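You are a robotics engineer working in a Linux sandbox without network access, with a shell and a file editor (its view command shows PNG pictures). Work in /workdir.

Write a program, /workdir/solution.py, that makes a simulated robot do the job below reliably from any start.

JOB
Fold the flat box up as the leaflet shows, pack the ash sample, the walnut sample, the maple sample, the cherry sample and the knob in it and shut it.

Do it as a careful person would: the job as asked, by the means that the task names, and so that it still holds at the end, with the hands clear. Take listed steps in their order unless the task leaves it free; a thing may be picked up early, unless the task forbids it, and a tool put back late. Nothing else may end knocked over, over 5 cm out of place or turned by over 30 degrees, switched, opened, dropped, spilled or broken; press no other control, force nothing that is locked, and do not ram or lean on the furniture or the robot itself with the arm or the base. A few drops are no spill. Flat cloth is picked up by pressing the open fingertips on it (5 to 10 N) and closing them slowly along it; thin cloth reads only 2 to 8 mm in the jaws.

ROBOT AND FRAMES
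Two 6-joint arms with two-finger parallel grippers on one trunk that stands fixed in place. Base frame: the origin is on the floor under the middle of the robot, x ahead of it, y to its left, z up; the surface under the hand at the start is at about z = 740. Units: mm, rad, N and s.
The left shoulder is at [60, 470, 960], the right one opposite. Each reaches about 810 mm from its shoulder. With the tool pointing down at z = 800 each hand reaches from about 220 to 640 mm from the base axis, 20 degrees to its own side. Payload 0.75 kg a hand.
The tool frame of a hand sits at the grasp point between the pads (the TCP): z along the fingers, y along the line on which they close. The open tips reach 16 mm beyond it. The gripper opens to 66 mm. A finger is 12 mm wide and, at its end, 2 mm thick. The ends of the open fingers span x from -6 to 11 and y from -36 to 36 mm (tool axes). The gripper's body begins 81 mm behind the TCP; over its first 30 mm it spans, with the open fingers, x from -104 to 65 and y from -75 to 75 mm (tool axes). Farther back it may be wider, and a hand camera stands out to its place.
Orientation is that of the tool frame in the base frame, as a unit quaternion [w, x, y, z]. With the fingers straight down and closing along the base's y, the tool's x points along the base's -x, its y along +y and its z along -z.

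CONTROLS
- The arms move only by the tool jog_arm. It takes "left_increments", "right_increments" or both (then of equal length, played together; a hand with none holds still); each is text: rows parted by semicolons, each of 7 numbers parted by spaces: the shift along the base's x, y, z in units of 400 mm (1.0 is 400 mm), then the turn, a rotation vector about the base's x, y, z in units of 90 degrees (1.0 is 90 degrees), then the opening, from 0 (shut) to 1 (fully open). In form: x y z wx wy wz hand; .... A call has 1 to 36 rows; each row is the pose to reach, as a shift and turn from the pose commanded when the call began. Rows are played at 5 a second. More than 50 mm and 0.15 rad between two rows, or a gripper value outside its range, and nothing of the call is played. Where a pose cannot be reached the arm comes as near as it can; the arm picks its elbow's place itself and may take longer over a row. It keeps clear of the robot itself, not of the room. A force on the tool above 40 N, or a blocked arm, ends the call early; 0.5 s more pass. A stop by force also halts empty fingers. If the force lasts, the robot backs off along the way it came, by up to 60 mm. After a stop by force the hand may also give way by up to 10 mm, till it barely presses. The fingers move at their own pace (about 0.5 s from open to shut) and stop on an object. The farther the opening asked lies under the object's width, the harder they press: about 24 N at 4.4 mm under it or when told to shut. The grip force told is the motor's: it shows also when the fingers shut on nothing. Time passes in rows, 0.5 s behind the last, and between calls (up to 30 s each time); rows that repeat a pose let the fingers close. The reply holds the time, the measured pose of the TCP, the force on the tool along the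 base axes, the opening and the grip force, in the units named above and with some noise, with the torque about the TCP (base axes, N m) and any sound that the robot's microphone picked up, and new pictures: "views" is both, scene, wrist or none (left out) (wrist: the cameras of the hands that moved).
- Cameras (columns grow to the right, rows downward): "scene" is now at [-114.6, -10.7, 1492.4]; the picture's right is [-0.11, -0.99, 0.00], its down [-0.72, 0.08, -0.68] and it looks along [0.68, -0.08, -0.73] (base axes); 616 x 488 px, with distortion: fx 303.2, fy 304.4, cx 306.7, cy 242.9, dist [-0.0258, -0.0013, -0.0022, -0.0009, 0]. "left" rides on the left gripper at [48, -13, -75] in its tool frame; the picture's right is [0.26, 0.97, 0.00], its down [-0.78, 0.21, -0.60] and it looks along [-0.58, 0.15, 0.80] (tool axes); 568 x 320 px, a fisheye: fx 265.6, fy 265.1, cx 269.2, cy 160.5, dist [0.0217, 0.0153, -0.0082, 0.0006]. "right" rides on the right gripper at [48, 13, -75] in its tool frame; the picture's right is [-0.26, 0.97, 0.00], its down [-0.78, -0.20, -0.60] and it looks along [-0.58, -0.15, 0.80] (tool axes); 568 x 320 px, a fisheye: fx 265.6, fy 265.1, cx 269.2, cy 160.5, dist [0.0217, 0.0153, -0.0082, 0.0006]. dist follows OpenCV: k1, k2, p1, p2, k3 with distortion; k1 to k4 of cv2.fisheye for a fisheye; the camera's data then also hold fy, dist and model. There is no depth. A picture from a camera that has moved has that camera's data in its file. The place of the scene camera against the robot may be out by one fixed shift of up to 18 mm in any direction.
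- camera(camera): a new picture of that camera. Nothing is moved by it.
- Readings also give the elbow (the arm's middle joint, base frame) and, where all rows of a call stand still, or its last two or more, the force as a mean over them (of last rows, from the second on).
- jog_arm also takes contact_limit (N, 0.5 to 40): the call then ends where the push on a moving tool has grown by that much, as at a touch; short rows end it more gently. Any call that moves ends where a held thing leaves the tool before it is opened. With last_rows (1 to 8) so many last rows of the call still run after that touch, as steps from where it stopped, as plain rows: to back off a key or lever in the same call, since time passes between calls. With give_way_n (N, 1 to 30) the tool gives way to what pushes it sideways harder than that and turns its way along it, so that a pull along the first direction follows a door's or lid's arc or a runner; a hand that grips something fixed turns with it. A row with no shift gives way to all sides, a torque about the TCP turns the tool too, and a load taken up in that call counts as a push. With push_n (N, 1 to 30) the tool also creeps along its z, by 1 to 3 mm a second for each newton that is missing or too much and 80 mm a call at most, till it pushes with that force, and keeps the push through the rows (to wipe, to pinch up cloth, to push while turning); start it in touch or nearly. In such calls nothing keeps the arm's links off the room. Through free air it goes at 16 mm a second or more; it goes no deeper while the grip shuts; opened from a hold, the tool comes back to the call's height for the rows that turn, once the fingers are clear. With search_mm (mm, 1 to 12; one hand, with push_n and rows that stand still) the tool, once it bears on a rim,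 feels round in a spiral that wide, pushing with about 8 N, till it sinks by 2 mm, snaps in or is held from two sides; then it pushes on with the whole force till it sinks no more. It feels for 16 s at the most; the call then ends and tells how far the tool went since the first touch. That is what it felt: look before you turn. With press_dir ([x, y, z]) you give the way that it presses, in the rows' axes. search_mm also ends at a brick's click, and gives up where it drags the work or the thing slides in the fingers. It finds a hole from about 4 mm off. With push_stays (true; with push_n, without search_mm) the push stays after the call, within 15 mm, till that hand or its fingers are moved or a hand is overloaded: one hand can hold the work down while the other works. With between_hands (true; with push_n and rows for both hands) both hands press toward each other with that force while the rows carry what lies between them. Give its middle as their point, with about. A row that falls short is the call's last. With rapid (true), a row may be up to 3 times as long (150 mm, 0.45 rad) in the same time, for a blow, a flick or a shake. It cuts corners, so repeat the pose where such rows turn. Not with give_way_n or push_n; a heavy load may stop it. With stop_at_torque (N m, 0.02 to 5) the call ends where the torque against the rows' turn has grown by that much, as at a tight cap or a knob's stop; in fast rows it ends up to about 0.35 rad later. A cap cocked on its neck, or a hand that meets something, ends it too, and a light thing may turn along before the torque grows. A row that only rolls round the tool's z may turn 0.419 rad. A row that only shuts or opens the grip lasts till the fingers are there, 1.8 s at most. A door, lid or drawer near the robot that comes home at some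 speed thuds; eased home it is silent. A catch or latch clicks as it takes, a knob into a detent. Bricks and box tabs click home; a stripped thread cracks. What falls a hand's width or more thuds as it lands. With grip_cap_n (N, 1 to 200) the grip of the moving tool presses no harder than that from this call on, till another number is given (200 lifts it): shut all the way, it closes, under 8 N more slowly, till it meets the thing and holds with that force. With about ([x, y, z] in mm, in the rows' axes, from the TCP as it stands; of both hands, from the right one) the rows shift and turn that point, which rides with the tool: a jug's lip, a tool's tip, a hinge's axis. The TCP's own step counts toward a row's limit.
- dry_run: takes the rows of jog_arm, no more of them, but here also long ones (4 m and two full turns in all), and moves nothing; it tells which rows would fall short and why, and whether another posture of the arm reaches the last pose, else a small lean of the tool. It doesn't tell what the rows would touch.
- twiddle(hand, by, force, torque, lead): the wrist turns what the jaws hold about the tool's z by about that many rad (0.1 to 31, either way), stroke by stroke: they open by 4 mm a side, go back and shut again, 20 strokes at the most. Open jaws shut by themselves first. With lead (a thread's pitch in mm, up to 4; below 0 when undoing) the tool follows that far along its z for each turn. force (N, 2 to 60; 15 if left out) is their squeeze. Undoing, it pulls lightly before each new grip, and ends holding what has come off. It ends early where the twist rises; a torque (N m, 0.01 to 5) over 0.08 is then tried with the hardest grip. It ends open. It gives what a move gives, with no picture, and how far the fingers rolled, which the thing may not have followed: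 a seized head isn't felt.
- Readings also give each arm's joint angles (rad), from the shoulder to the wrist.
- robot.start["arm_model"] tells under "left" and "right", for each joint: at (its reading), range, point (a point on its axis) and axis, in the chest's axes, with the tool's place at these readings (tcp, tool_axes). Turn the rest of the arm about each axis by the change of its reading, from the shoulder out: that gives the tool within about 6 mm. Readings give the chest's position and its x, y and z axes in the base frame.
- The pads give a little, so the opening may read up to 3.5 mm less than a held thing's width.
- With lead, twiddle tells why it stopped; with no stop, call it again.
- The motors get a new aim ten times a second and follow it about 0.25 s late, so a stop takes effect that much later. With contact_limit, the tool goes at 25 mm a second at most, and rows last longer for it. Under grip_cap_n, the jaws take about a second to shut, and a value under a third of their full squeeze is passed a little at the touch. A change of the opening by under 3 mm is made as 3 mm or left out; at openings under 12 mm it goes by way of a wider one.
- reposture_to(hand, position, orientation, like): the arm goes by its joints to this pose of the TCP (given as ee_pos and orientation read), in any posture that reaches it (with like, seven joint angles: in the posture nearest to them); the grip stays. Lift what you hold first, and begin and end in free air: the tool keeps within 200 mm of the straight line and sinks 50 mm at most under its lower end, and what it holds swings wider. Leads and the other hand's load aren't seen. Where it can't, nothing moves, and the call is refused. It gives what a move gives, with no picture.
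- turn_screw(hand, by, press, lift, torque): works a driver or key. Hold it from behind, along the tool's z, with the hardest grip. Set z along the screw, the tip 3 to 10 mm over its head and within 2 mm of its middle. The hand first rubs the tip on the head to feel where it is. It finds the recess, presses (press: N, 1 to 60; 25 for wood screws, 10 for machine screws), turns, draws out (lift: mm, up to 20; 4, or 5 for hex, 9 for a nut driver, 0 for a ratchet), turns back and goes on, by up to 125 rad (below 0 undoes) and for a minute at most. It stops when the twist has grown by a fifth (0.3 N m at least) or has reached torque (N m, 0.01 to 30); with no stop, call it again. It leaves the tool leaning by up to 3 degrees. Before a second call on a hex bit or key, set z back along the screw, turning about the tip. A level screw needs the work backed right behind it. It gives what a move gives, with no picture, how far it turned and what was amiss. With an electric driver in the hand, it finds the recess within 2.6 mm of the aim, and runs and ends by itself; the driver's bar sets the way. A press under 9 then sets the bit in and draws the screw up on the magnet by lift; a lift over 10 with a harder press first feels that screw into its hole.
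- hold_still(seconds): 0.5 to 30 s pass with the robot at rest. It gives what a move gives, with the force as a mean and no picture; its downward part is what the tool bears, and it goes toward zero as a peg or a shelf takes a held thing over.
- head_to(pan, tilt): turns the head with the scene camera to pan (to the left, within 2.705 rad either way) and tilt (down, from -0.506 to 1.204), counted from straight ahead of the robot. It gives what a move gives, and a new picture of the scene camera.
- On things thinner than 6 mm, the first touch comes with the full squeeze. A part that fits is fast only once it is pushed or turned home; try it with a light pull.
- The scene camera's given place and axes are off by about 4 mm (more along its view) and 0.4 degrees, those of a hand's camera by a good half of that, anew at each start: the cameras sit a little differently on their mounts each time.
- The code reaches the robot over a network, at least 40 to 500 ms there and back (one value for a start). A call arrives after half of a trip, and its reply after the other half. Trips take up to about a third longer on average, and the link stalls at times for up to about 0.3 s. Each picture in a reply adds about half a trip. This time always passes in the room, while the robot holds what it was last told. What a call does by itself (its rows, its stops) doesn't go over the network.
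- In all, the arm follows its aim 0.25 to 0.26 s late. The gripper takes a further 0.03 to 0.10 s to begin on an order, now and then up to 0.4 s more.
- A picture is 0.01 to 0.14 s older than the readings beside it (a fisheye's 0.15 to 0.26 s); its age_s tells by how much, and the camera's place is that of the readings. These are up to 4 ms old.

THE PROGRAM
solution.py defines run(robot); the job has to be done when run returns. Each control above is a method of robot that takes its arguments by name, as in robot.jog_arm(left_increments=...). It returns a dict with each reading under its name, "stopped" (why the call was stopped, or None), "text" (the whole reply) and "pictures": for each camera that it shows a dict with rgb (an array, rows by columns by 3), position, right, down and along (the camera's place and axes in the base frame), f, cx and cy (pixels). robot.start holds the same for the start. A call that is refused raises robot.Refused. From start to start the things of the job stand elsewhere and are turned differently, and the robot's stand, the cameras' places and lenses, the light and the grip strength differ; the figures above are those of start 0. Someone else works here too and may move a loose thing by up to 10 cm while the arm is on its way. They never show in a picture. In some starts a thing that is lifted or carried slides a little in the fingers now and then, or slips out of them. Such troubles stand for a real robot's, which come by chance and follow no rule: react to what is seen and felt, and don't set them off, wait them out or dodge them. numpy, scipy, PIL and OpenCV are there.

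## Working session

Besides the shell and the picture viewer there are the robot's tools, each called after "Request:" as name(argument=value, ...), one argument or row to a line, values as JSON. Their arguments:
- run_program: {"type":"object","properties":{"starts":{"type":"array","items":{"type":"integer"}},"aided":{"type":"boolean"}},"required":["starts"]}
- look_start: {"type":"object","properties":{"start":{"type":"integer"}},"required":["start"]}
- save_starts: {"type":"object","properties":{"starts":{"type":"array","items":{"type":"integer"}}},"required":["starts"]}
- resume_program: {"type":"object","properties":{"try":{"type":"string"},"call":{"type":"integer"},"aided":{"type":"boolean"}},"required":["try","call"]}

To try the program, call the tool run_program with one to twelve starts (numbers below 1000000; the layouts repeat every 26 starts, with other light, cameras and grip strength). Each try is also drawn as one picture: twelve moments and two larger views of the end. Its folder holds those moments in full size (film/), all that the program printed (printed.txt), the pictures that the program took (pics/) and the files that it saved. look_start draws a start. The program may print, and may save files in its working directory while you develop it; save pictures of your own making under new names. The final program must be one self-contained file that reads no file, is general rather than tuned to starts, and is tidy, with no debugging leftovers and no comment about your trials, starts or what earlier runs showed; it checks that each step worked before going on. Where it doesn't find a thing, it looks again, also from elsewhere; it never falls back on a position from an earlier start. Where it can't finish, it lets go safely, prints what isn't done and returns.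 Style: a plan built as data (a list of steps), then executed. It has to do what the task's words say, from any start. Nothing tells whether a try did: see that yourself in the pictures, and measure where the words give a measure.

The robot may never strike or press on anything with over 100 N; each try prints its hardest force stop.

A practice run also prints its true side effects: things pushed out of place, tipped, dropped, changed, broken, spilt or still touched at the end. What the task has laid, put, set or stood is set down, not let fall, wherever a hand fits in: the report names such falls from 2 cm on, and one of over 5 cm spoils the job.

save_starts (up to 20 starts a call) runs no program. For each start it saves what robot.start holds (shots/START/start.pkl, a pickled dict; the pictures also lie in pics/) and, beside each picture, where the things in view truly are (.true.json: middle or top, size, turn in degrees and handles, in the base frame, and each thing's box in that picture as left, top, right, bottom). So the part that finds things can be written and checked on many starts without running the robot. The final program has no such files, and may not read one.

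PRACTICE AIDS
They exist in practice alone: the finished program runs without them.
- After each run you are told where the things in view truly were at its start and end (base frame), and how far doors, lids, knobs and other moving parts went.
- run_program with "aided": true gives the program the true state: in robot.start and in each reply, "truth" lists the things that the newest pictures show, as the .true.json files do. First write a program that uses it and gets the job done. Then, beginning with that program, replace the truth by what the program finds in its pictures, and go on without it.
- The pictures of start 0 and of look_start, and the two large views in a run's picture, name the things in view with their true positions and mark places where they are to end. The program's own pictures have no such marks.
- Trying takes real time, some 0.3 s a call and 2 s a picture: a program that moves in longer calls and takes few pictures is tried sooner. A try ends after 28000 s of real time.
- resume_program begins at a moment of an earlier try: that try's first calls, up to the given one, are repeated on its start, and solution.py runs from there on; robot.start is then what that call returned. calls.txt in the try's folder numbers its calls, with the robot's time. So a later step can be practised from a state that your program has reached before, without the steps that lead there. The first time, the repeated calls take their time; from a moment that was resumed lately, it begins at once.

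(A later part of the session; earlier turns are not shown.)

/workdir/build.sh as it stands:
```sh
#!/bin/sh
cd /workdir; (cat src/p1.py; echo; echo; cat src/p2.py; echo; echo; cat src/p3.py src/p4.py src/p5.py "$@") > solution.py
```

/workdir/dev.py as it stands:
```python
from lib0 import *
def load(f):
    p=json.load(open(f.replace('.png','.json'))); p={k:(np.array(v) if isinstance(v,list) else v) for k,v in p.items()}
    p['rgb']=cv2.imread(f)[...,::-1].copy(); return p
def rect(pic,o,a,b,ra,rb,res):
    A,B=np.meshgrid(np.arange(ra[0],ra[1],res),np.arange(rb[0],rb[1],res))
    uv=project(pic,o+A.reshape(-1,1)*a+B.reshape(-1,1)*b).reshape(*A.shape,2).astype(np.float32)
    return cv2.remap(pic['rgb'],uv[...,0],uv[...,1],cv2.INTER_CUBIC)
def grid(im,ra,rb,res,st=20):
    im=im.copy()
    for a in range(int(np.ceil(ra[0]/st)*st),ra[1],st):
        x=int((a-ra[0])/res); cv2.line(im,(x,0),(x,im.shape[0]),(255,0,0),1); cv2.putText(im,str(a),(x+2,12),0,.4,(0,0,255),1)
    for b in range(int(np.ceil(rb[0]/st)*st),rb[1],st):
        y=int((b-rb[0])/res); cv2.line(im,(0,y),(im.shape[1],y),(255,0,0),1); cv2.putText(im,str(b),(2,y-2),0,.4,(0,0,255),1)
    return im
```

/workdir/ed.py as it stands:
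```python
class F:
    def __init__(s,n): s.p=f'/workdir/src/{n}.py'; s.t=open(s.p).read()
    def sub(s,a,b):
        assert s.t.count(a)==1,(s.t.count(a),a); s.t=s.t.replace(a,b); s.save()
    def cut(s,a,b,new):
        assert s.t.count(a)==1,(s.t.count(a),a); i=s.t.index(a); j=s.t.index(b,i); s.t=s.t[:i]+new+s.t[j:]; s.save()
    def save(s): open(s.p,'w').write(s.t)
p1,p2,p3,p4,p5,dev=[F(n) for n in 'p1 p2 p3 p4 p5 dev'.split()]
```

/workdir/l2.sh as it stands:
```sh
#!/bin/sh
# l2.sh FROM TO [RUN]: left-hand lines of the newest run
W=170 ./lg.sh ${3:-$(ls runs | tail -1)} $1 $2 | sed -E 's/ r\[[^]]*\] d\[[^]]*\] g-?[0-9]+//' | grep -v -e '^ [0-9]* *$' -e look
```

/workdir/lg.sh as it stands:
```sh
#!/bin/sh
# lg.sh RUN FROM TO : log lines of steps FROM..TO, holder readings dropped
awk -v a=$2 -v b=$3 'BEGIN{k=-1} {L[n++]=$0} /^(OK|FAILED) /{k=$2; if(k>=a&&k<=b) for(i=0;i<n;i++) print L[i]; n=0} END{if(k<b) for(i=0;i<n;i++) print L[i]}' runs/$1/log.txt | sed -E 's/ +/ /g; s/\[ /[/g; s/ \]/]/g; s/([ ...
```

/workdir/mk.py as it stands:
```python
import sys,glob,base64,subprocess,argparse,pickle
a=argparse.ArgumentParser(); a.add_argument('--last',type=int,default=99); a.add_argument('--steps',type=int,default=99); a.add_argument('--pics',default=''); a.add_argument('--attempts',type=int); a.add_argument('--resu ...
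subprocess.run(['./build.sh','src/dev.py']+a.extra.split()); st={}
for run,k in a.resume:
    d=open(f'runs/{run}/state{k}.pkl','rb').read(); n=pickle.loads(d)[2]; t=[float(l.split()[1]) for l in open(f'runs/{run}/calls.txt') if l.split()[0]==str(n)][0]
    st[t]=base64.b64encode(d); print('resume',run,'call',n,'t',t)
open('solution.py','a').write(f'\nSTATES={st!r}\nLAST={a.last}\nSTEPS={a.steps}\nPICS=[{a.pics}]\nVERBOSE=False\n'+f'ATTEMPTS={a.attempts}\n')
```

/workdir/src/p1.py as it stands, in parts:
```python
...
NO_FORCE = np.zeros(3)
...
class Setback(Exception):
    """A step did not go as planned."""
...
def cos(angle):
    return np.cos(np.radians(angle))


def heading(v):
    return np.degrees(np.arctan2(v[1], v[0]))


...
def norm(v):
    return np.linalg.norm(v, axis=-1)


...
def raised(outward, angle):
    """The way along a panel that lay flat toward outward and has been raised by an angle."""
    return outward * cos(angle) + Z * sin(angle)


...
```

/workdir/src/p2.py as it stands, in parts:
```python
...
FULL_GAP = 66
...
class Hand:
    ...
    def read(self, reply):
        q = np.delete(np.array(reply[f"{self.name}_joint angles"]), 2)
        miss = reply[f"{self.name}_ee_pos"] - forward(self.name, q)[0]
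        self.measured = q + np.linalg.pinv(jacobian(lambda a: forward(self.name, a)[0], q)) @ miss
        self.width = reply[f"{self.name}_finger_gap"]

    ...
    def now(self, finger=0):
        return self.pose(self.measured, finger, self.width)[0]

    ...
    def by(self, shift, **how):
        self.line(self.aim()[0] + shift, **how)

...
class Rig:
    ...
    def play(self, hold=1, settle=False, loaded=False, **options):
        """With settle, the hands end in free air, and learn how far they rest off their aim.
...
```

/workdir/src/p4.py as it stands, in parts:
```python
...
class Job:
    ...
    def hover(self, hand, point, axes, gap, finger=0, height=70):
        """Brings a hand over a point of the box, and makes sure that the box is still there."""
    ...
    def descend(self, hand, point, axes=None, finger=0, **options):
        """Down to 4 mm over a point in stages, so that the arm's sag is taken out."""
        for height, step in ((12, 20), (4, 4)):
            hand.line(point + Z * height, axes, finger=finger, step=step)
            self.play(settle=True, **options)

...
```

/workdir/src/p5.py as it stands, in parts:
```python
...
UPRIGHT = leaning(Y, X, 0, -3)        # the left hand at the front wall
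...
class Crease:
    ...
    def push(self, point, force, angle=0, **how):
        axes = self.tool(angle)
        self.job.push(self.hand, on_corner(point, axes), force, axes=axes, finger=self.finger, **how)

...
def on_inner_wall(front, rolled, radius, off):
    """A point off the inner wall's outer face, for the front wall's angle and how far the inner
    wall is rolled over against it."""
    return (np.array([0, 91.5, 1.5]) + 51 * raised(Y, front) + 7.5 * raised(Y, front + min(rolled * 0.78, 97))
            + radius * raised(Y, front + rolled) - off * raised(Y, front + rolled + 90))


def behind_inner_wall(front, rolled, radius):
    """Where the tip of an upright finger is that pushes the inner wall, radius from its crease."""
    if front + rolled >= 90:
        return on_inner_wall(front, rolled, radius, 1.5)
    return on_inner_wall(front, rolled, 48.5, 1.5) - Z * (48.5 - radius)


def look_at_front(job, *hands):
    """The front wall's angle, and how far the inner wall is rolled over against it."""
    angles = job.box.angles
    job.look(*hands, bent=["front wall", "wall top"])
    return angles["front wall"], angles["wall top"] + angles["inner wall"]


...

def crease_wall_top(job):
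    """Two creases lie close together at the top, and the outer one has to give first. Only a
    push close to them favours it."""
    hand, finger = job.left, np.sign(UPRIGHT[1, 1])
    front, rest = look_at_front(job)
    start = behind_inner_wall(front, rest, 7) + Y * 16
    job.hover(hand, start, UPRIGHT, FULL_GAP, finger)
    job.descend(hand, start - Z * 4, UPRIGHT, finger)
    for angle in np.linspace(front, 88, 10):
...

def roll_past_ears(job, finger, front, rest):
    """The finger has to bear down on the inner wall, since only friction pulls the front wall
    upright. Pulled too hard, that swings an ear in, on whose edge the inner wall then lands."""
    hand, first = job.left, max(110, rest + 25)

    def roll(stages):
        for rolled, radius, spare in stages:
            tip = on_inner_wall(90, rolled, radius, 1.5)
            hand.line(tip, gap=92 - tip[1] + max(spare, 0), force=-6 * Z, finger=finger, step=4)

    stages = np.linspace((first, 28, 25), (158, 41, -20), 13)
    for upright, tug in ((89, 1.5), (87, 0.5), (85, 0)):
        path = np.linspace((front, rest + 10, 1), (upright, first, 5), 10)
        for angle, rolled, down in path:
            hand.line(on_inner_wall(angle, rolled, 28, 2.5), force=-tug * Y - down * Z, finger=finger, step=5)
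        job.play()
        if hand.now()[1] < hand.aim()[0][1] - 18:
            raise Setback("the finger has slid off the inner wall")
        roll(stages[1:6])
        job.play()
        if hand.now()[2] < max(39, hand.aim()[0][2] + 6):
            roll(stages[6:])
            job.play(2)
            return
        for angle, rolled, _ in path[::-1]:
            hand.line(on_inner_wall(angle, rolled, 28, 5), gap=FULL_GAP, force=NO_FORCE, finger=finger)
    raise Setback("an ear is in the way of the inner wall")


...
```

```bash
cd /workdir && python3 - <<'E'
import re
s=open('src/p5.py').read()
a=s.index('def crease_wall_top(job):'); b=s.index('def roll_past_ears(')
s=s[:a]+'''def stand_front_wall(job, finger, front, rest):
    """Pushes the wall upright with a fingertip 16 mm beyond the outer of the two creases at its top.
    A longer lever would bend the inner crease instead, and a shorter one would push the wall in."""
    hand, radius = job.left, 9
    job.hover(hand, behind_inner_wall(front, rest, radius) + Y * 16, UPRIGHT, FULL_GAP, finger)
    for slack in (1.5, 2, 2.5, 3):
        start = behind_inner_wall(front, rest, radius) + Y * 16
        job.push(hand, start + Z * 8, NO_FORCE, finger=finger)
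        job.descend(hand, start - Z * 4, UPRIGHT, finger)
        for angle in np.linspace(front, 88, 10):
            rolled, inward = [np.interp(angle, [front, 70], span) for span in ((rest, rest + 15), (1, 3.5))]
            down = np.interp(angle + rolled, [130, 155], [0, 8])        # or the tip rides up the card
            job.push(hand, behind_inner_wall(angle, rolled, radius), -Y * inward - Z * down,
                     finger=finger, step=5)
        job.play()
        miss = norm((hand.now(finger) - [0, 91.5, 52.5])[1:]) - 16
        if abs(miss) < slack:
            return
        radius -= np.clip(0.8 * miss, -4, 4)
    raise Setback("the finger does not find its place on the front wall")


def crease_wall_top(job):
    """Bends the top of the standing wall inward. That may swing an ear in under it, which springs
    back when the finger eases off."""
    hand, finger = job.left, np.sign(UPRIGHT[1, 1])
    front, rest = look_at_front(job)
    stand_front_wall(job, finger, front, rest)
    for first, tug in ((rest + 20, 0), (90, 0), (90, -1.5)):
        for rolled in np.linspace(first, 125, 9):
            inward, down = [np.interp(rolled, [47, 90], span) for span in ((7, tug), (10, 15))]
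            job.push(hand, behind_inner_wall(90, rolled, 8), -Y * inward - Z * down, gap=50,
                     finger=finger, rows=2)
        job.play(2)
        creased = hand.now()[2] < 54
        if creased:
            break
        job.push(hand, behind_inner_wall(86, 80, 8), -5 * Z, finger=finger, rows=4)
        job.play(1)
    pressed = heading((hand.now(finger) - on_inner_wall(90, 80, 0, 0))[1:]) % 360 - 90
    job.box.angles.update({"front wall": 48.0, "wall top": 0.36 * pressed, "inner wall": 0.18 * pressed})
    for front, rolled in [(90, a) for a in (110, 90, 70, 55)] + [(a, 50) for a in (75, 60, 45, 35)]:
        job.push(hand, behind_inner_wall(front, rolled, 13), hand.force * 0.5 * (front > 60),
                 finger=finger, step=5)
    hand.by(Z * 70, step=15)
    job.play()
    if not creased:
        raise Setback("the top of the wall has not given way")


'''+s[b:]
open('src/p5.py','w').write(s)
E
sed -n '/^class Rig/,$p' src/p2.py
```

```text
class Rig:
    """Plays the queued rows of both hands and keeps track of what has been commanded."""

    def __init__(self, robot, body):
        self.robot = robot
        self.hands = [Hand(name, robot.start, body) for name in SIDE]
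        self.calls = self.clicks = 0

    def take(self, reply):
        self.calls += 1
        for hand in self.hands:
            hand.read(reply)
        self.clicks += sum(line.count("click") for line in reply["text"].splitlines()
                           if line.startswith("heard"))

    def room(self, rows):
        """The distance between the two arms."""
        (a, links_a), (b, links_b) = [hand.outline(row.q, row.gap)
                                      for hand, row in zip(self.hands, rows)]
        a, links_a = cKDTree(a), cKDTree(links_a)
        return min(a.query(b)[0].min(), a.query(links_b)[0].min() - 40,
                   links_a.query(b)[0].min() - 40, links_a.query(links_b)[0].min() - 80)

    def play(self, hold=1, settle=False, loaded=False, **options):
        """With settle, the hands end in free air, and learn how far they rest off their aim.
        Card may leave the fingers on the way; a thing that they are loaded with may not."""
        moving = [hand for hand in self.hands if hand.rows]
        queues = [hand.rows or [Row(*hand.command, hand.gap, hand.q)] for hand in self.hands]
        count = max(len(queue) for queue in queues) + hold
        todo = [[queue[min(k, len(queue) - 1)] for queue in queues] for k in range(count)]
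        for hand in moving:
            hand.rows = []
        if min(self.room(rows) for rows in todo[::-3]) < 2:
            raise Setback("the arms would meet")
        named = moving
        while todo:
            todo = self.divided(todo)
            part, todo = todo[:36], todo[36:]
            reply = self.send(part, named, options)
            if reply["stopped"]:
                self.yielded()
                if loaded or "held thing" not in reply["stopped"]:
                    raise Setback(reply["stopped"])
                row = int(re.search(r"row (\d+)", reply["stopped"] + " row 1").group(1))
                done = min(row, len(part)) - 1
                todo, named = [part[done]] + part[done:] + todo, self.hands
        for hand in moving:
            if norm(hand.aim()[0] - hand.now()) > 60:
                raise Setback(f"the {hand.name} hand did not get where it was sent")
            if settle:
                hand.sag += (hand.q - hand.measured) * [0.8, 0.8, 0.8, 0.4, 0.6, 0.4]

    def divided(self, todo):
        """The same path in rows that are short enough for the robot."""
        short, before = [], [hand.command for hand in self.hands]
        for rows in todo:
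            steps = [(a[0], a[1], b.tcp - a[0], turn(b.axes, a[1]), b) for a, b in zip(before, rows)]
            n = int(max(max(norm(step[2]) / 48, norm(step[3]) / 0.145) for step in steps)) + 1
            short += [[row._replace(tcp=tcp + shift * k / n, axes=spin(twist * k / n) @ axes)
                       for tcp, axes, shift, twist, row in steps] for k in range(1, n + 1)]
            before = rows
        return short

    def send(self, part, named, options):
        increments = {}
        for hand, rows in zip(self.hands, zip(*part)):
            if hand in named:
                tcp, axes = hand.command
                table = [[*(row.tcp - tcp) / 400, *turn(row.axes, axes) / (np.pi / 2),
                          np.clip(row.gap / FULL_GAP, 0, 1)] for row in rows]
                increments[f"{hand.name}_increments"] = "; ".join(
                    " ".join(f"{value:.5f}" for value in line) for line in table)
        reply = self.robot.jog_arm(**increments, **options)
        for hand, row in zip(self.hands, part[-1]):
            hand.command = row[:2]
        self.take(reply)
        return reply

    def yielded(self):
        """A stop leaves both arms commanded to where they were, and those in the air sink a little."""
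        for hand in self.hands:
            sunk = np.minimum(hand.sag + LAG, 0) * [0, 1, 1, 0, 0, 0] * (hand.force[2] > -8)
            hand.command = forward(hand.name, hand.measured + sunk)

    def home(self):
        """Both arms by their joints to poses clear of the table, which fixes their commands anew."""
        for hand in self.hands:
            tcp, axes = np.array([330, 330 * SIDE[hand.name], 1050.0]), pointing(0)
            q = inverse(hand.name, tcp, axes)
            self.take(self.robot.reposture_to(
                hand=hand.name, position=tcp.tolist(), like=np.insert(q, 2, 0).tolist(),
                orientation=np.roll(Rotation.from_matrix(axes).as_quat(), 1).tolist()))
            hand.rows, hand.sag, hand.force = [], SAG.copy(), NO_FORCE
            hand.command, hand.q = (tcp, axes), q - SAG
```

```bash
cd /workdir && python3 - <<'E'
from ed import *
p5.sub('''        job.push(hand, start + Z * 8, NO_FORCE, finger=finger)
''','')
p5.sub('''        radius -= np.clip(0.8 * miss, -4, 4)
''','''        radius -= np.clip(0.8 * miss, -4, 4)
        job.push(hand, start + Z * 8, NO_FORCE, finger=finger)
        job.play()
''')
E
./build.sh && timeout 250 python3 mock.py fold 0 0 0 2>&1 | tail -5 | cut -c1-160; python3 mk.py --resume 070_start206 8 --resume 063_start104 8 --last 11 --attempts 1
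```

```text
SETBACK the lid does not stay shut
shut the lid           1074 swing-box=-1.32(flap) swing-z=94.1 swing-thing=77.75(0) room=19.33 -x=-525.53 elbow=1.04 wrist=0.6 -lift=-0.92
SETBACK the lid does not stay shut
shut the lid           1113 swing-box=15.52(lid) swing-z=95.75 swing-thing=77.75(0) room=63.37 -x=-525.39 elbow=1.27 wrist=0.6 -lift=-0.83
shut the lid           1125 swing-box=24.67(lid) swing-z=98.04 swing-thing=76.04(1) room=360.1 -x=-525.39 elbow=1.49 wrist=1.06 -lift=-0.6
resume 070_start206 call 352 t 666.3
resume 063_start104 call 364 t 778.0
```

Request:
resume_program(
  try="070_start206",
  call=352,
  aided=true,
)

```text
start 206: the program ran to its end; ended at 796 s after 53 calls; force stops 0; side effects: none; picture: runs/080_start206/film.png
truly, at the start (base frame, mm): flat box middle [488.0, -236.0, 741.0], turned -177.0 degrees; ash sample middle [342.0, 50.0, 749.0], turned -97.0 degrees; flat box inside top [488.0, -237.0, 743.0], turned -177.0 degrees; walnut sample middle [476.0, 36.0, 749.0], turned -89.0 degrees; maple sample middle [596.0, 90.0, 749.0], turned -92.0 degrees; cherry sample middle [390.0, 139.0, 749.0], turned -105.0 degrees; knob middle [559.0, 10.0, 754.0], turned -127.0 degrees; flat box right side middle [371.0, -241.0, 741.0], turned to 0.0 degrees (shut 90.0, open 0.0); flat box right front ear middle [366.0, -123.0, 741.0], turned to -0.0 degrees (shut 90.0, open 0.0); flat box front wall middle [482.0, -118.0, 741.0], turned to -0.0 degrees (shut 90.0, open 0.0); flat box wall top middle [481.0, -90.0, 741.0], turned to -0.0 degrees (shut 90.0, open 0.0); flat box inner wall middle [480.0, -61.0, 741.0], turned to -0.0 degrees (shut 90.0, open 0.0); flat box right back ear middle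 [376.0, -357.0, 741.0], turned to 0.0 degrees (shut 90.0, open 0.0); flat box back wall middle [493.0, -353.0, 741.0], turned to -0.0 degrees (shut 90.0, open 0.0); flat box left side middle [605.0, -230.0, 741.0], turned to 0.0 degrees (shut 90.0, open 0.0); flat box left front ear middle [599.0, -113.0, 741.0], turned to -0.0 degrees (shut 90.0, open 0.0)
truly, at the end (base frame, mm): flat box middle [411.0, 37.0, 742.0], turned 180.0 degrees; ash sample middle [398.0, 300.0, 749.0], turned 180.0 degrees; flat box inside top [411.0, 35.0, 743.0], turned 180.0 degrees; walnut sample middle [471.0, 302.0, 749.0], turned 180.0 degrees; maple sample middle [542.0, 301.0, 749.0], turned 179.0 degrees; cherry sample middle [326.0, 302.0, 749.0], turned 180.0 degrees; knob middle [614.0, 299.0, 754.0], turned -176.0 degrees; flat box lid flap middle [408.0, -300.0, 742.0], turned to 0.0 degrees (shut 90.0, open 0.0); flat box inner wall middle [412.0, 154.0, 815.0], turned to 32.0 degrees (shut 90.0, open 0.0); flat box right lid wing middle [302.0, -195.0, 742.0], turned to 0.0 degrees (shut 90.0, open 0.0); flat box wall top middle [412.0, 158.0, 787.0], turned to 13.3 degrees (shut 90.0, open 0.0); flat box lid middle [409.0, -193.0, 742.0], turned to -0.0 degrees (shut 90.0, open 0.0); flat box right front ear middle [344.0, 130.0, 772.0], turned to 82.0 degrees (shut 90.0, open 0.0); flat box front wall middle [412.0, 143.0, 763.0], turned to 56.2 degrees (shut 90.0, open 0.0); flat box left lid wing middle [516.0, -197.0, 742.0], turned to 0.1 degrees (shut 90.0, open 0.0); flat box left front ear middle [479.0, 126.0, 772.0], turned to 85.9 degrees (shut 90.0, open 0.0)
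truly, parts that move: flat box right side turns from 90 (shut) to 0 (open) degrees: 0 at the start, 0 to 89.4 on the way, 79 at the end; flat box right front ear turns from 90 (shut) to 0 (open) degrees: -0 at the start, -0 to 137.1 on the way, 82 at the end; flat box front wall turns from 90 (shut) to 0 (open) degrees: -0 at the start, -0 to 99.9 on the way, 56.2 at the end; flat box wall top turns from 90 (shut) to 0 (open) degrees: -0 at the start, -0 to 28.8 on the way, 13.3 at the end; flat box inner wall turns from 90 (shut) to 0 (open) degrees: -0 at the start, -0 to 57.8 on the way, 32 at the end; flat box right back ear turns from 90 (shut) to 0 (open) degrees: 0 at the start, 0 to 90.9 on the way, 90.7 at the end; flat box back wall turns from 90 (shut) to 0 (open) degrees: -0 at the start, -0.2 to 0.1 on the way, 0 at the end; flat box left side turns from 90 (shut) to 0 (open) degrees: 0 at the start, 0 to 89 on the way, 79 at the end
crease the top of the front wall: the top of the wall has not given way
FAILED 9 crease the top of the front wall call 405 t 796.0 cpu 3 fbe=95 nbe=91 iw=32 fs=79 ns=79 wt=13 fw=56 ffe=86 nfe=82
```

```bash
cd /workdir && python3 st10.py 080; ./l2.sh 9 9 | grep -v pics | tail -12
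```

```text
080/206 None None | fw90 wt10 iw42 e90 r13 o3 dz3 | fw93 wt11 iw34 e122 r4 o3 dz-1 | fw95 wt13 iw44 e131 r9 o4 dz-1 | fw100 wt21 iw58 e137 r12 o4 dz12 | fw94 wt18 iw58 e112 r12 o4 dz4 | fw96 wt26 iw52 e118 r13 o3 dz14 | fw94 wt24 iw52 e111 r13 o3 dz4 | fw94 wt29 iw52 e113 r14 o2 dz13 | fw91 wt26 iw55 e97 r13 o3 dz3 RETRY rest wt13 iw32
 392 l[-4 49.2 65.3] d[-4 -7.1 4.3] g49 wt=18 fw=94 ffe=111 nfe=112 
 393 l[-3.5 44.7 63] d[-3.5 -7 13.5] g50 iw=52 ns=76 wt=26 fw=96 ffe=118 nfe=118 
 394 l[-3.9 47.5 64.5] d[-3.9 -8.8 3.5] g49 wt=24 fw=94 ffe=111 nfe=111 
 395 l[-3.4 45.3 62.3] d[-3.4 -6.3 12.7] g50 ns=78 wt=29 ffe=113 nfe=113 
 396 l[-3.7 49.8 64] d[-3.7 -6.5 3] g50 iw=55 wt=26 fw=91 ffe=97 nfe=97 
 397 l[0.9 114.6 122.2] d[0.9 -1.5 0.3] g50 iw=32 fs=79 wt=13 fw=57 ffe=86 
crease the top of the front wall: the top of the wall has not given way
 398 l[2 116.4 224.4] d[1.1 -0.9 2.2] g64 nfe=82 
 399 [410.6 36.7 -0.3]
 400 l[-84 293.1 164.9] d[3.5 -1.5 4.6] g64 
 404 l[-86.6 294 161.2] d[0.9 -0.5 0.8] g64 
FAILED 9 crease the top of the front wall call 405 t 796.0 cpu 3 fbe=95 nbe=91 iw=32 fs=79 ns=79 wt=13 fw=56 ffe=86 nfe=82
```

```bash
cd /workdir; python3 - <<'E'
s=open('src/p5.py').read()
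a=s.index('def stand_front_wall('); b=s.index('def roll_past_ears(')
s=s[:a]+'''def stand_front_wall(job, finger, front, rest):
    """Pushes the wall upright; returns how far beyond the inner crease the fingertip is. The more
    that crease has given already, the closer the tip has to be, and to bear down so as not to ride up."""
    hand, soft = job.left, np.interp(rest, [32, 37], [0, 1])
    radius = 10 - 3 * soft
    start = behind_inner_wall(front, rest, radius) + Y * 16
    job.hover(hand, start, UPRIGHT, FULL_GAP, finger)
    job.descend(hand, start - Z * 4, UPRIGHT, finger)
    for angle in np.linspace(front, 88, 10):
        rolled, inward = [np.interp(angle, [front, 70], span) for span in ((rest, rest + 15), (1, 3.5))]
        slope = soft * np.clip(angle + rolled - 90, 0, 65)
        job.push(hand, behind_inner_wall(angle, rolled, radius), -raised(Y, slope) * inward / cos(slope),
                 finger=finger, step=5)
    job.play()
    return radius


def crease_wall_top(job):
    """Two creases lie close together at the top, and the outer one has to give first. Only a push
    close to them favours it. That may swing an ear in, which springs back as the finger eases off."""
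    hand, finger = job.left, np.sign(UPRIGHT[1, 1])
    front, rest = look_at_front(job)
    radius = stand_front_wall(job, finger, front, rest)
    for first, tug in ((rest + 20, 0), (90, 0), (90, -1.5)):
        for rolled in np.linspace(first, 125, 10):
            inward, down = [np.interp(rolled, [47, 90], span) for span in ((7, tug), (10, 22 - 0.9 * radius))]
            job.push(hand, behind_inner_wall(90, rolled, radius), -Y * inward - Z * down, gap=50,
                     finger=finger, rows=2)
        job.play(2)
        creased = hand.now()[2] < 54
        if creased:
            break
        job.push(hand, behind_inner_wall(86, 80, radius), -5 * Z, finger=finger, rows=4)
        job.play(1)
    pressed = heading((hand.now(finger) - on_inner_wall(90, 80, 0, 0))[1:]) % 360 - 90
    job.box.angles.update({"front wall": 48.0, "wall top": 0.36 * pressed, "inner wall": 0.18 * pressed})
    for front, rolled in [(90, a) for a in (110, 90, 70, 55)] + [(a, 50) for a in (75, 60, 45, 35)]:
        job.push(hand, behind_inner_wall(front, rolled, 13), hand.force * 0.5 * (front > 60),
                 finger=finger, step=5)
    hand.by(Z * 70, step=15)
    job.play()
    if not creased:
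        raise Setback("the top of the wall has not given way")


'''+s[b:]
open('src/p5.py','w').write(s)
E
python3 mk.py --resume 070_start206 8 --resume 063_start104 8 --last 11 --attempts 1
```

```text
resume 070_start206 call 352 t 666.3
resume 063_start104 call 364 t 778.0
```

Request:
resume_program(
  try="070_start206",
  call=352,
  aided=true,
)

```text
start 206: the program ran to its end; ended at 786 s after 54 calls; force stops 0; side effects: none; picture: runs/081_start206/film.png
truly, at the start (base frame, mm): flat box middle [488.0, -236.0, 741.0], turned -177.0 degrees; ash sample middle [342.0, 50.0, 749.0], turned -97.0 degrees; flat box inside top [488.0, -237.0, 743.0], turned -177.0 degrees; walnut sample middle [476.0, 36.0, 749.0], turned -89.0 degrees; maple sample middle [596.0, 90.0, 749.0], turned -92.0 degrees; cherry sample middle [390.0, 139.0, 749.0], turned -105.0 degrees; knob middle [559.0, 10.0, 754.0], turned -127.0 degrees; flat box right side middle [371.0, -241.0, 741.0], turned to 0.0 degrees (shut 90.0, open 0.0); flat box right front ear middle [366.0, -123.0, 741.0], turned to -0.0 degrees (shut 90.0, open 0.0); flat box front wall middle [482.0, -118.0, 741.0], turned to -0.0 degrees (shut 90.0, open 0.0); flat box wall top middle [481.0, -90.0, 741.0], turned to -0.0 degrees (shut 90.0, open 0.0); flat box inner wall middle [480.0, -61.0, 741.0], turned to -0.0 degrees (shut 90.0, open 0.0); flat box right back ear middle [376.0, -357.0, 741.0], turned to 0.0 degrees (shut 90.0, open 0.0); flat box back wall middle [493.0, -353.0, 741.0], turned to -0.0 degrees (shut 90.0, open 0.0); flat box left side middle [605.0, -230.0, 741.0], turned to 0.0 degrees (shut 90.0, open 0.0); flat box left front ear middle [599.0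, -113.0, 741.0], turned to -0.0 degrees (shut 90.0, open 0.0)
truly, at the end (base frame, mm): flat box middle [412.0, 38.0, 742.0], turned 180.0 degrees; ash sample middle [398.0, 300.0, 749.0], turned 180.0 degrees; flat box inside top [412.0, 37.0, 743.0], turned 180.0 degrees; walnut sample middle [471.0, 302.0, 749.0], turned 180.0 degrees; maple sample middle [542.0, 301.0, 749.0], turned 179.0 degrees; cherry sample middle [326.0, 302.0, 749.0], turned 180.0 degrees; knob middle [614.0, 299.0, 754.0], turned -176.0 degrees; flat box lid flap middle [411.0, -298.0, 742.0], turned to 0.0 degrees (shut 90.0, open 0.0); flat box right lid wing middle [304.0, -194.0, 742.0], turned to 0.0 degrees (shut 90.0, open 0.0); flat box wall top middle [413.0, 162.0, 785.0], turned to 38.8 degrees (shut 90.0, open 0.0); flat box inner wall middle [413.0, 140.0, 800.0], turned to 61.2 degrees (shut 90.0, open 0.0); flat box lid middle [411.0, -191.0, 741.0], turned to -0.0 degrees (shut 90.0, open 0.0); flat box right front ear middle [349.0, 129.0, 769.0], turned to 84.9 degrees (shut 90.0, open 0.0); flat box front wall middle [413.0, 146.0, 762.0], turned to 51.3 degrees (shut 90.0, open 0.0); flat box left front ear middle [477.0, 128.0, 769.0], turned to 85.9 degrees (shut 90.0, open 0.0); flat box left lid wing middle [518.0, -195.0, 742.0], turned to 0.1 degrees (shut 90.0, open 0.0)
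truly, parts that move: flat box right side turns from 90 (shut) to 0 (open) degrees: 0 at the start, 0 to 89.4 on the way, 87 at the end; flat box right front ear turns from 90 (shut) to 0 (open) degrees: -0 at the start, -0 to 94.4 on the way, 84.9 at the end; flat box front wall turns from 90 (shut) to 0 (open) degrees: -0 at the start, -0 to 90.8 on the way, 51.3 at the end; flat box wall top turns from 90 (shut) to 0 (open) degrees: -0 at the start, -0 to 69.7 on the way, 38.8 at the end; flat box inner wall turns from 90 (shut) to 0 (open) degrees: -0 at the start, -0 to 110.4 on the way, 61.2 at the end; flat box right back ear turns from 90 (shut) to 0 (open) degrees: 0 at the start, 0 to 90.9 on the way, 90.7 at the end; flat box back wall turns from 90 (shut) to 0 (open) degrees: -0 at the start, -0 to 0.1 on the way, -0 at the end; flat box left side turns from 90 (shut) to 0 (open) degrees: 0 at the start, 0 to 89 on the way, 85.7 at the end
roll the inner wall over the ears: the inner wall does not lie against the front wall
FAILED 10 roll the inner wall over the ears call 406 t 785.8 cpu 2 iw=61 wt=39 fw=51 nfe=85
```

Request:
resume_program(
  try="063_start104",
  call=364,
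  aided=true,
)

```text
start 104: the program ran to its end; ended at 922 s after 66 calls; force stops 0; side effects: sample box is still touched; picture: runs/082_start104/film.png
truly, at the start (base frame, mm): flat box middle [487.0, -220.0, 741.0], turned 165.0 degrees; ash sample middle [352.0, 46.0, 749.0], turned -116.0 degrees; flat box inside top [486.0, -222.0, 743.0], turned 165.0 degrees; walnut sample middle [488.0, 50.0, 749.0], turned -113.0 degrees; maple sample middle [623.0, 78.0, 749.0], turned -93.0 degrees; cherry sample middle [423.0, 172.0, 749.0], turned -74.0 degrees; knob middle [562.0, 181.0, 754.0], turned -76.0 degrees; flat box right side middle [373.0, -190.0, 741.0], turned to 0.0 degrees (shut 90.0, open 0.0); flat box right front ear middle [403.0, -77.0, 741.0], turned to -0.0 degrees (shut 90.0, open 0.0); flat box right back ear middle [344.0, -303.0, 741.0], turned to 0.0 degrees (shut 90.0, open 0.0); flat box front wall middle [517.0, -107.0, 741.0], turned to -0.0 degrees (shut 90.0, open 0.0); flat box wall top middle [524.0, -79.0, 741.0], turned to -0.0 degrees (shut 90.0, open 0.0); flat box inner wall middle [531.0, -51.0, 741.0], turned to -0.0 degrees (shut 90.0, open 0.0); flat box back wall middle [457.0, -333.0, 741.0], turned to -0.0 degrees (shut 90.0, open 0.0); flat box right lid wing middle [324.0, -418.0, 741.0], turned to 0.0 degrees (shut 90.0, open 0.0); flat box left side middle [600.0, -250.0, 741.0], turned to 0.0 degrees (shut 90.0, open 0.0)
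truly, at the end (base frame, mm): flat box middle [411.0, 33.0, 741.0], turned 179.0 degrees; ash sample middle [396.0, 304.0, 749.0], turned 180.0 degrees; flat box inside top [411.0, 32.0, 743.0], turned 179.0 degrees; walnut sample middle [540.0, 302.0, 749.0], turned 180.0 degrees; maple sample middle [611.0, 301.0, 749.0], turned 180.0 degrees; cherry sample middle [325.0, 304.0, 749.0], turned -180.0 degrees; knob middle [466.0, 301.0, 754.0], turned -136.0 degrees; flat box wall top middle [413.0, 122.0, 792.0], turned to 90.6 degrees (shut 90.0, open 0.0); flat box back wall middle [409.0, -84.0, 741.0], turned to 0.0 degrees (shut 90.0, open 0.0); flat box left back ear middle [473.0, -55.0, 767.0], turned to 91.0 degrees (shut 90.0, open 0.0); flat box right back ear middle [347.0, -53.0, 767.0], turned to 91.7 degrees (shut 90.0, open 0.0); flat box inner wall middle [413.0, 118.0, 767.0], turned to 88.6 degrees (shut 90.0, open 0.0); flat box front wall middle [413.0, 125.0, 767.0], turned to 89.4 degrees (shut 90.0, open 0.0); flat box left side middle [503.0, 32.0, 767.0], turned to 90.0 degrees (shut 90.0, open 0.0); flat box right front ear middle [351.0, 123.0, 767.0], turned to 89.6 degrees (shut 90.0, open 0.0); flat box left front ear middle [475.0, 121.0, 767.0], turned to 89.6 degrees (shut 90.0, open 0.0)
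truly, parts that move: flat box right side turns from 90 (shut) to 0 (open) degrees: 0 at the start, 0 to 158.6 on the way, 89.6 at the end; flat box right front ear turns from 90 (shut) to 0 (open) degrees: -0 at the start, -70.3 to 157.5 on the way, 89.6 at the end; flat box right back ear turns from 90 (shut) to 0 (open) degrees: 0 at the start, -70.2 to 172 on the way, 91.7 at the end; flat box front wall turns from 90 (shut) to 0 (open) degrees: -0 at the start, -0 to 90.6 on the way, 89.4 at the end; flat box wall top turns from 90 (shut) to 0 (open) degrees: -0 at the start, -0 to 95.6 on the way, 90.6 at the end; flat box inner wall turns from 90 (shut) to 0 (open) degrees: -0 at the start, -0 to 109.3 on the way, 88.6 at the end; flat box back wall turns from 90 (shut) to 0 (open) degrees: -0 at the start, -0.1 to -0 on the way, 0 at the end; flat box right lid wing turns from 90 (shut) to 0 (open) degrees: 0 at the start, 0 to 0.1 on the way, 0.1 at the end
```

```bash
cd /workdir && python3 st10.py 081 082; for r in 081_start206 082_start104; do ./lg.sh $r 9 9 | grep look | tail -2 | cut -c1-120; done
```

```text
081/206 None None | fw91 wt11 iw41 e96 r9 o4 dz2 | fw91 wt60 iw72 e94 r12 o3 dz0 rest wt31 iw37
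082/104 None None | fw91 wt11 iw31 e92 r9 o2 dz-1 | fw88 wt90 iw47 e90 r17 o2 dz-6 rest wt48 iw24
 look376 [413 43 -0.5] err[-2.1 -1 0.4] fit[207]/[5] fw 39/42 wt 19/3 iw 17/30
 look379 l [412.4 43.3 -0.5] err[-2.7 -0.7 0.5] fit[195 43]/[3 6] wt 20/3 iw 18/30
 look388 [411.3 39.6 -0.2] err[0.9 1.4 -0.4] fit[197]/[0] fw 38/42 wt 17/4 iw 14/23
 look391 l [412.3 37.8 -0.3] err[2 -0.4 -0.3] fit[206 46]/[2 7] wt 17/4 iw 14/23
```

```bash
cd /workdir; python3 - <<'E'
from ed import *
p5.sub('''    for first, tug in ((rest + 20, 0), (90, 0), (90, -1.5)):
        for rolled in np.linspace(first, 125, 10):
            inward, down = [np.interp(rolled, [47, 90], span) for span in ((7, tug), (10, 22 - 0.9 * radius))]
            job.push(hand, behind_inner_wall(90, rolled, radius), -Y * inward - Z * down, gap=50,
                     finger=finger, rows=2)
        job.play(2)
        creased = hand.now()[2] < 54
        if creased:
            break
        job.push(hand, behind_inner_wall(86, 80, radius), -5 * Z, finger=finger, rows=4)
        job.play(1)
''','''
    def bend(first, last):
        for rolled in np.linspace(first, last, 6):
            inward, down = [np.interp(rolled, [47, 90], span) for span in ((7, 0), (10, 23 - radius))]
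            job.push(hand, behind_inner_wall(90, rolled, radius), -Y * inward - Z * down, gap=50,
                     finger=finger, rows=2)

    bend(rest + 20, 88)
    for _ in range(3):
        job.push(hand, behind_inner_wall(86, 80, radius), -5 * Z, finger=finger, rows=4)
        job.play()
        bend(90, 125)
        job.play(2)
        creased = hand.now()[2] < 54
        if creased:
            break
''')
E
python3 mk.py --resume 070_start206 8 --resume 063_start104 8 --last 10 --attempts 1
```

```text
resume 070_start206 call 352 t 666.3
resume 063_start104 call 364 t 778.0
```

Request:
resume_program(
  try="070_start206",
  call=352,
  aided=true,
)

```text
start 206: the program ran to its end; ended at 767 s after 48 calls; force stops 0; side effects: sample box is still touched; picture: runs/083_start206/film.png
truly, at the start (base frame, mm): flat box middle [488.0, -236.0, 741.0], turned -177.0 degrees; ash sample middle [342.0, 50.0, 749.0], turned -97.0 degrees; flat box inside top [488.0, -237.0, 743.0], turned -177.0 degrees; walnut sample middle [476.0, 36.0, 749.0], turned -89.0 degrees; maple sample middle [596.0, 90.0, 749.0], turned -92.0 degrees; cherry sample middle [390.0, 139.0, 749.0], turned -105.0 degrees; knob middle [559.0, 10.0, 754.0], turned -127.0 degrees; flat box right side middle [371.0, -241.0, 741.0], turned to 0.0 degrees (shut 90.0, open 0.0); flat box right front ear middle [366.0, -123.0, 741.0], turned to -0.0 degrees (shut 90.0, open 0.0); flat box front wall middle [482.0, -118.0, 741.0], turned to -0.0 degrees (shut 90.0, open 0.0); flat box wall top middle [481.0, -90.0, 741.0], turned to -0.0 degrees (shut 90.0, open 0.0); flat box inner wall middle [480.0, -61.0, 741.0], turned to -0.0 degrees (shut 90.0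, open 0.0); flat box right back ear middle [376.0, -357.0, 741.0], turned to 0.0 degrees (shut 90.0, open 0.0); flat box back wall middle [493.0, -353.0, 741.0], turned to -0.0 degrees (shut 90.0, open 0.0); flat box left side middle [605.0, -230.0, 741.0], turned to 0.0 degrees (shut 90.0, open 0.0); flat box left front ear middle [599.0, -113.0, 741.0], turned to -0.0 degrees (shut 90.0, open 0.0)
truly, at the end (base frame, mm): flat box middle [414.0, 38.0, 741.0], turned 179.0 degrees; ash sample middle [398.0, 300.0, 749.0], turned 180.0 degrees; flat box inside top [414.0, 36.0, 743.0], turned 179.0 degrees; walnut sample middle [471.0, 302.0, 749.0], turned 180.0 degrees; maple sample middle [542.0, 301.0, 749.0], turned 179.0 degrees; cherry sample middle [326.0, 302.0, 749.0], turned 180.0 degrees; knob middle [614.0, 299.0, 754.0], turned -176.0 degrees; flat box wall top middle [415.0, 126.0, 794.0], turned to 69.6 degrees (shut 90.0, open 0.0); flat box back wall middle [412.0, -79.0, 742.0], turned to 0.0 degrees (shut 90.0, open 0.0); flat box left back ear middle [476.0, -49.0, 768.0], turned to 94.7 degrees (shut 90.0, open 0.0); flat box inner wall middle [415.0, 122.0, 770.0], turned to 108.4 degrees (shut 90.0, open 0.0); flat box right back ear middle [349.0, -49.0, 768.0], turned to 90.7 degrees (shut 90.0, open 0.0); flat box front wall middle [415.0, 130.0, 767.0], turned to 89.8 degrees (shut 90.0, open 0.0); flat box right front ear middle [352.0, 127.0, 768.0], turned to 89.6 degrees (shut 90.0, open 0.0); flat box left front ear middle [478.0, 125.0, 768.0], turned to 89.6 degrees (shut 90.0, open 0.0); flat box left side middle [506.0, 36.0, 767.0], turned to 88.6 degrees (shut 90.0, open 0.0)
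truly, parts that move: flat box right side turns from 90 (shut) to 0 (open) degrees: 0 at the start, 0 to 89.6 on the way, 87.2 at the end; flat box right front ear turns from 90 (shut) to 0 (open) degrees: -0 at the start, -0 to 92.1 on the way, 89.6 at the end; flat box front wall turns from 90 (shut) to 0 (open) degrees: -0 at the start, -0 to 90.6 on the way, 89.8 at the end; flat box wall top turns from 90 (shut) to 0 (open) degrees: -0 at the start, -0 to 89.7 on the way, 69.6 at the end; flat box inner wall turns from 90 (shut) to 0 (open) degrees: -0 at the start, -0 to 108.5 on the way, 108.4 at the end; flat box right back ear turns from 90 (shut) to 0 (open) degrees: 0 at the start, 0 to 90.9 on the way, 90.7 at the end; flat box back wall turns from 90 (shut) to 0 (open) degrees: -0 at the start, -0.2 to 0.1 on the way, 0 at the end; flat box left side turns from 90 (shut) to 0 (open) degrees: 0 at the start, 0 to 89.1 on the way, 88.6 at the end
```

Request:
resume_program(
  try="063_start104",
  call=364,
  aided=true,
)

```text
start 104: the program ran to its end; ended at 888 s after 47 calls; force stops 0; side effects: sample box is still touched; picture: runs/084_start104/film.png
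truly, at the start (base frame, mm): flat box middle [487.0, -220.0, 741.0], turned 165.0 degrees; ash sample middle [352.0, 46.0, 749.0], turned -116.0 degrees; flat box inside top [486.0, -222.0, 743.0], turned 165.0 degrees; walnut sample middle [488.0, 50.0, 749.0], turned -113.0 degrees; maple sample middle [623.0, 78.0, 749.0], turned -93.0 degrees; cherry sample middle [423.0, 172.0, 749.0], turned -74.0 degrees; knob middle [562.0, 181.0, 754.0], turned -76.0 degrees; flat box right side middle [373.0, -190.0, 741.0], turned to 0.0 degrees (shut 90.0, open 0.0); flat box right front ear middle [403.0, -77.0, 741.0], turned to -0.0 degrees (shut 90.0, open 0.0); flat box right back ear middle [344.0, -303.0, 741.0], turned to 0.0 degrees (shut 90.0, open 0.0); flat box front wall middle [517.0, -107.0, 741.0], turned to -0.0 degrees (shut 90.0, open 0.0); flat box wall top middle [524.0, -79.0, 741.0], turned to -0.0 degrees (shut 90.0, open 0.0); flat box inner wall middle [531.0, -51.0, 741.0], turned to -0.0 degrees (shut 90.0, open 0.0); flat box back wall middle [457.0, -333.0, 741.0], turned to -0.0 degrees (shut 90.0, open 0.0); flat box right lid wing middle [324.0, -418.0, 741.0], turned to 0.0 degrees (shut 90.0, open 0.0); flat box left side middle [600.0, -250.0, 741.0], turned to 0.0 degrees (shut 90.0, open 0.0)
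truly, at the end (base frame, mm): flat box middle [410.0, 35.0, 741.0], turned 179.0 degrees; ash sample middle [396.0, 304.0, 749.0], turned 180.0 degrees; flat box inside top [410.0, 33.0, 743.0], turned 179.0 degrees; walnut sample middle [540.0, 302.0, 749.0], turned 180.0 degrees; maple sample middle [611.0, 301.0, 749.0], turned 180.0 degrees; cherry sample middle [325.0, 304.0, 749.0], turned -180.0 degrees; knob middle [466.0, 301.0, 754.0], turned -136.0 degrees; flat box wall top middle [411.0, 123.0, 794.0], turned to 69.6 degrees (shut 90.0, open 0.0); flat box inner wall middle [411.0, 119.0, 770.0], turned to 108.5 degrees (shut 90.0, open 0.0); flat box front wall middle [411.0, 127.0, 767.0], turned to 89.8 degrees (shut 90.0, open 0.0); flat box back wall middle [409.0, -82.0, 742.0], turned to 0.0 degrees (shut 90.0, open 0.0); flat box left back ear middle [472.0, -53.0, 767.0], turned to 91.1 degrees (shut 90.0, open 0.0); flat box right back ear middle [346.0, -52.0, 767.0], turned to 91.7 degrees (shut 90.0, open 0.0); flat box right front ear middle [349.0, 124.0, 767.0], turned to 89.6 degrees (shut 90.0, open 0.0); flat box left front ear middle [473.0, 123.0, 767.0], turned to 89.6 degrees (shut 90.0, open 0.0); flat box left side middle [502.0, 34.0, 767.0], turned to 90.0 degrees (shut 90.0, open 0.0)
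truly, parts that move: flat box right side turns from 90 (shut) to 0 (open) degrees: 0 at the start, 0 to 90 on the way, 90 at the end; flat box right front ear turns from 90 (shut) to 0 (open) degrees: -0 at the start, -0 to 90.1 on the way, 89.6 at the end; flat box right back ear turns from 90 (shut) to 0 (open) degrees: 0 at the start, 0 to 91.8 on the way, 91.7 at the end; flat box front wall turns from 90 (shut) to 0 (open) degrees: -0 at the start, -0 to 90.6 on the way, 89.8 at the end; flat box wall top turns from 90 (shut) to 0 (open) degrees: -0 at the start, -0 to 96.8 on the way, 69.6 at the end; flat box inner wall turns from 90 (shut) to 0 (open) degrees: -0 at the start, -0 to 109.4 on the way, 108.5 at the end; flat box back wall turns from 90 (shut) to 0 (open) degrees: -0 at the start, -0 to -0 on the way, 0 at the end; flat box right lid wing turns from 90 (shut) to 0 (open) degrees: 0 at the start, 0 to 0.1 on the way, 0.1 at the end
```

```bash
cd /workdir && python3 st10.py 083 084
```

```text
083/206 None None | fw91 wt10 iw40 e92 r9 o4 dz2 | fw83 wt37 iw54 e89 r12 o3 dz2 | fw88 wt75 iw68 e89 r14 o3 dz-4 rest wt38 iw36
084/104 None None | fw91 wt10 iw30 e91 r9 o2 dz-1 | fw82 wt55 iw39 e90 r12 o1 dz-2 | fw88 wt97 iw46 e90 r15 o3 dz-6 rest wt50 iw24
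```

```bash
cd /workdir && ./build.sh && cp solution.py keep/solution_085.py && mkdir -p keep/src_085 && cp src/*.py keep/src_085/; python3 -m pyflakes solution.py 2>&1 | head; awk 'length>110' solution.py | wc -l; wc -l solution.py; md5sum solution.py
```

```text
python3.13: No module named pyflakes
1
1963 solution.py
916e538586353b816eb33f0b2ef0282f  solution.py
```

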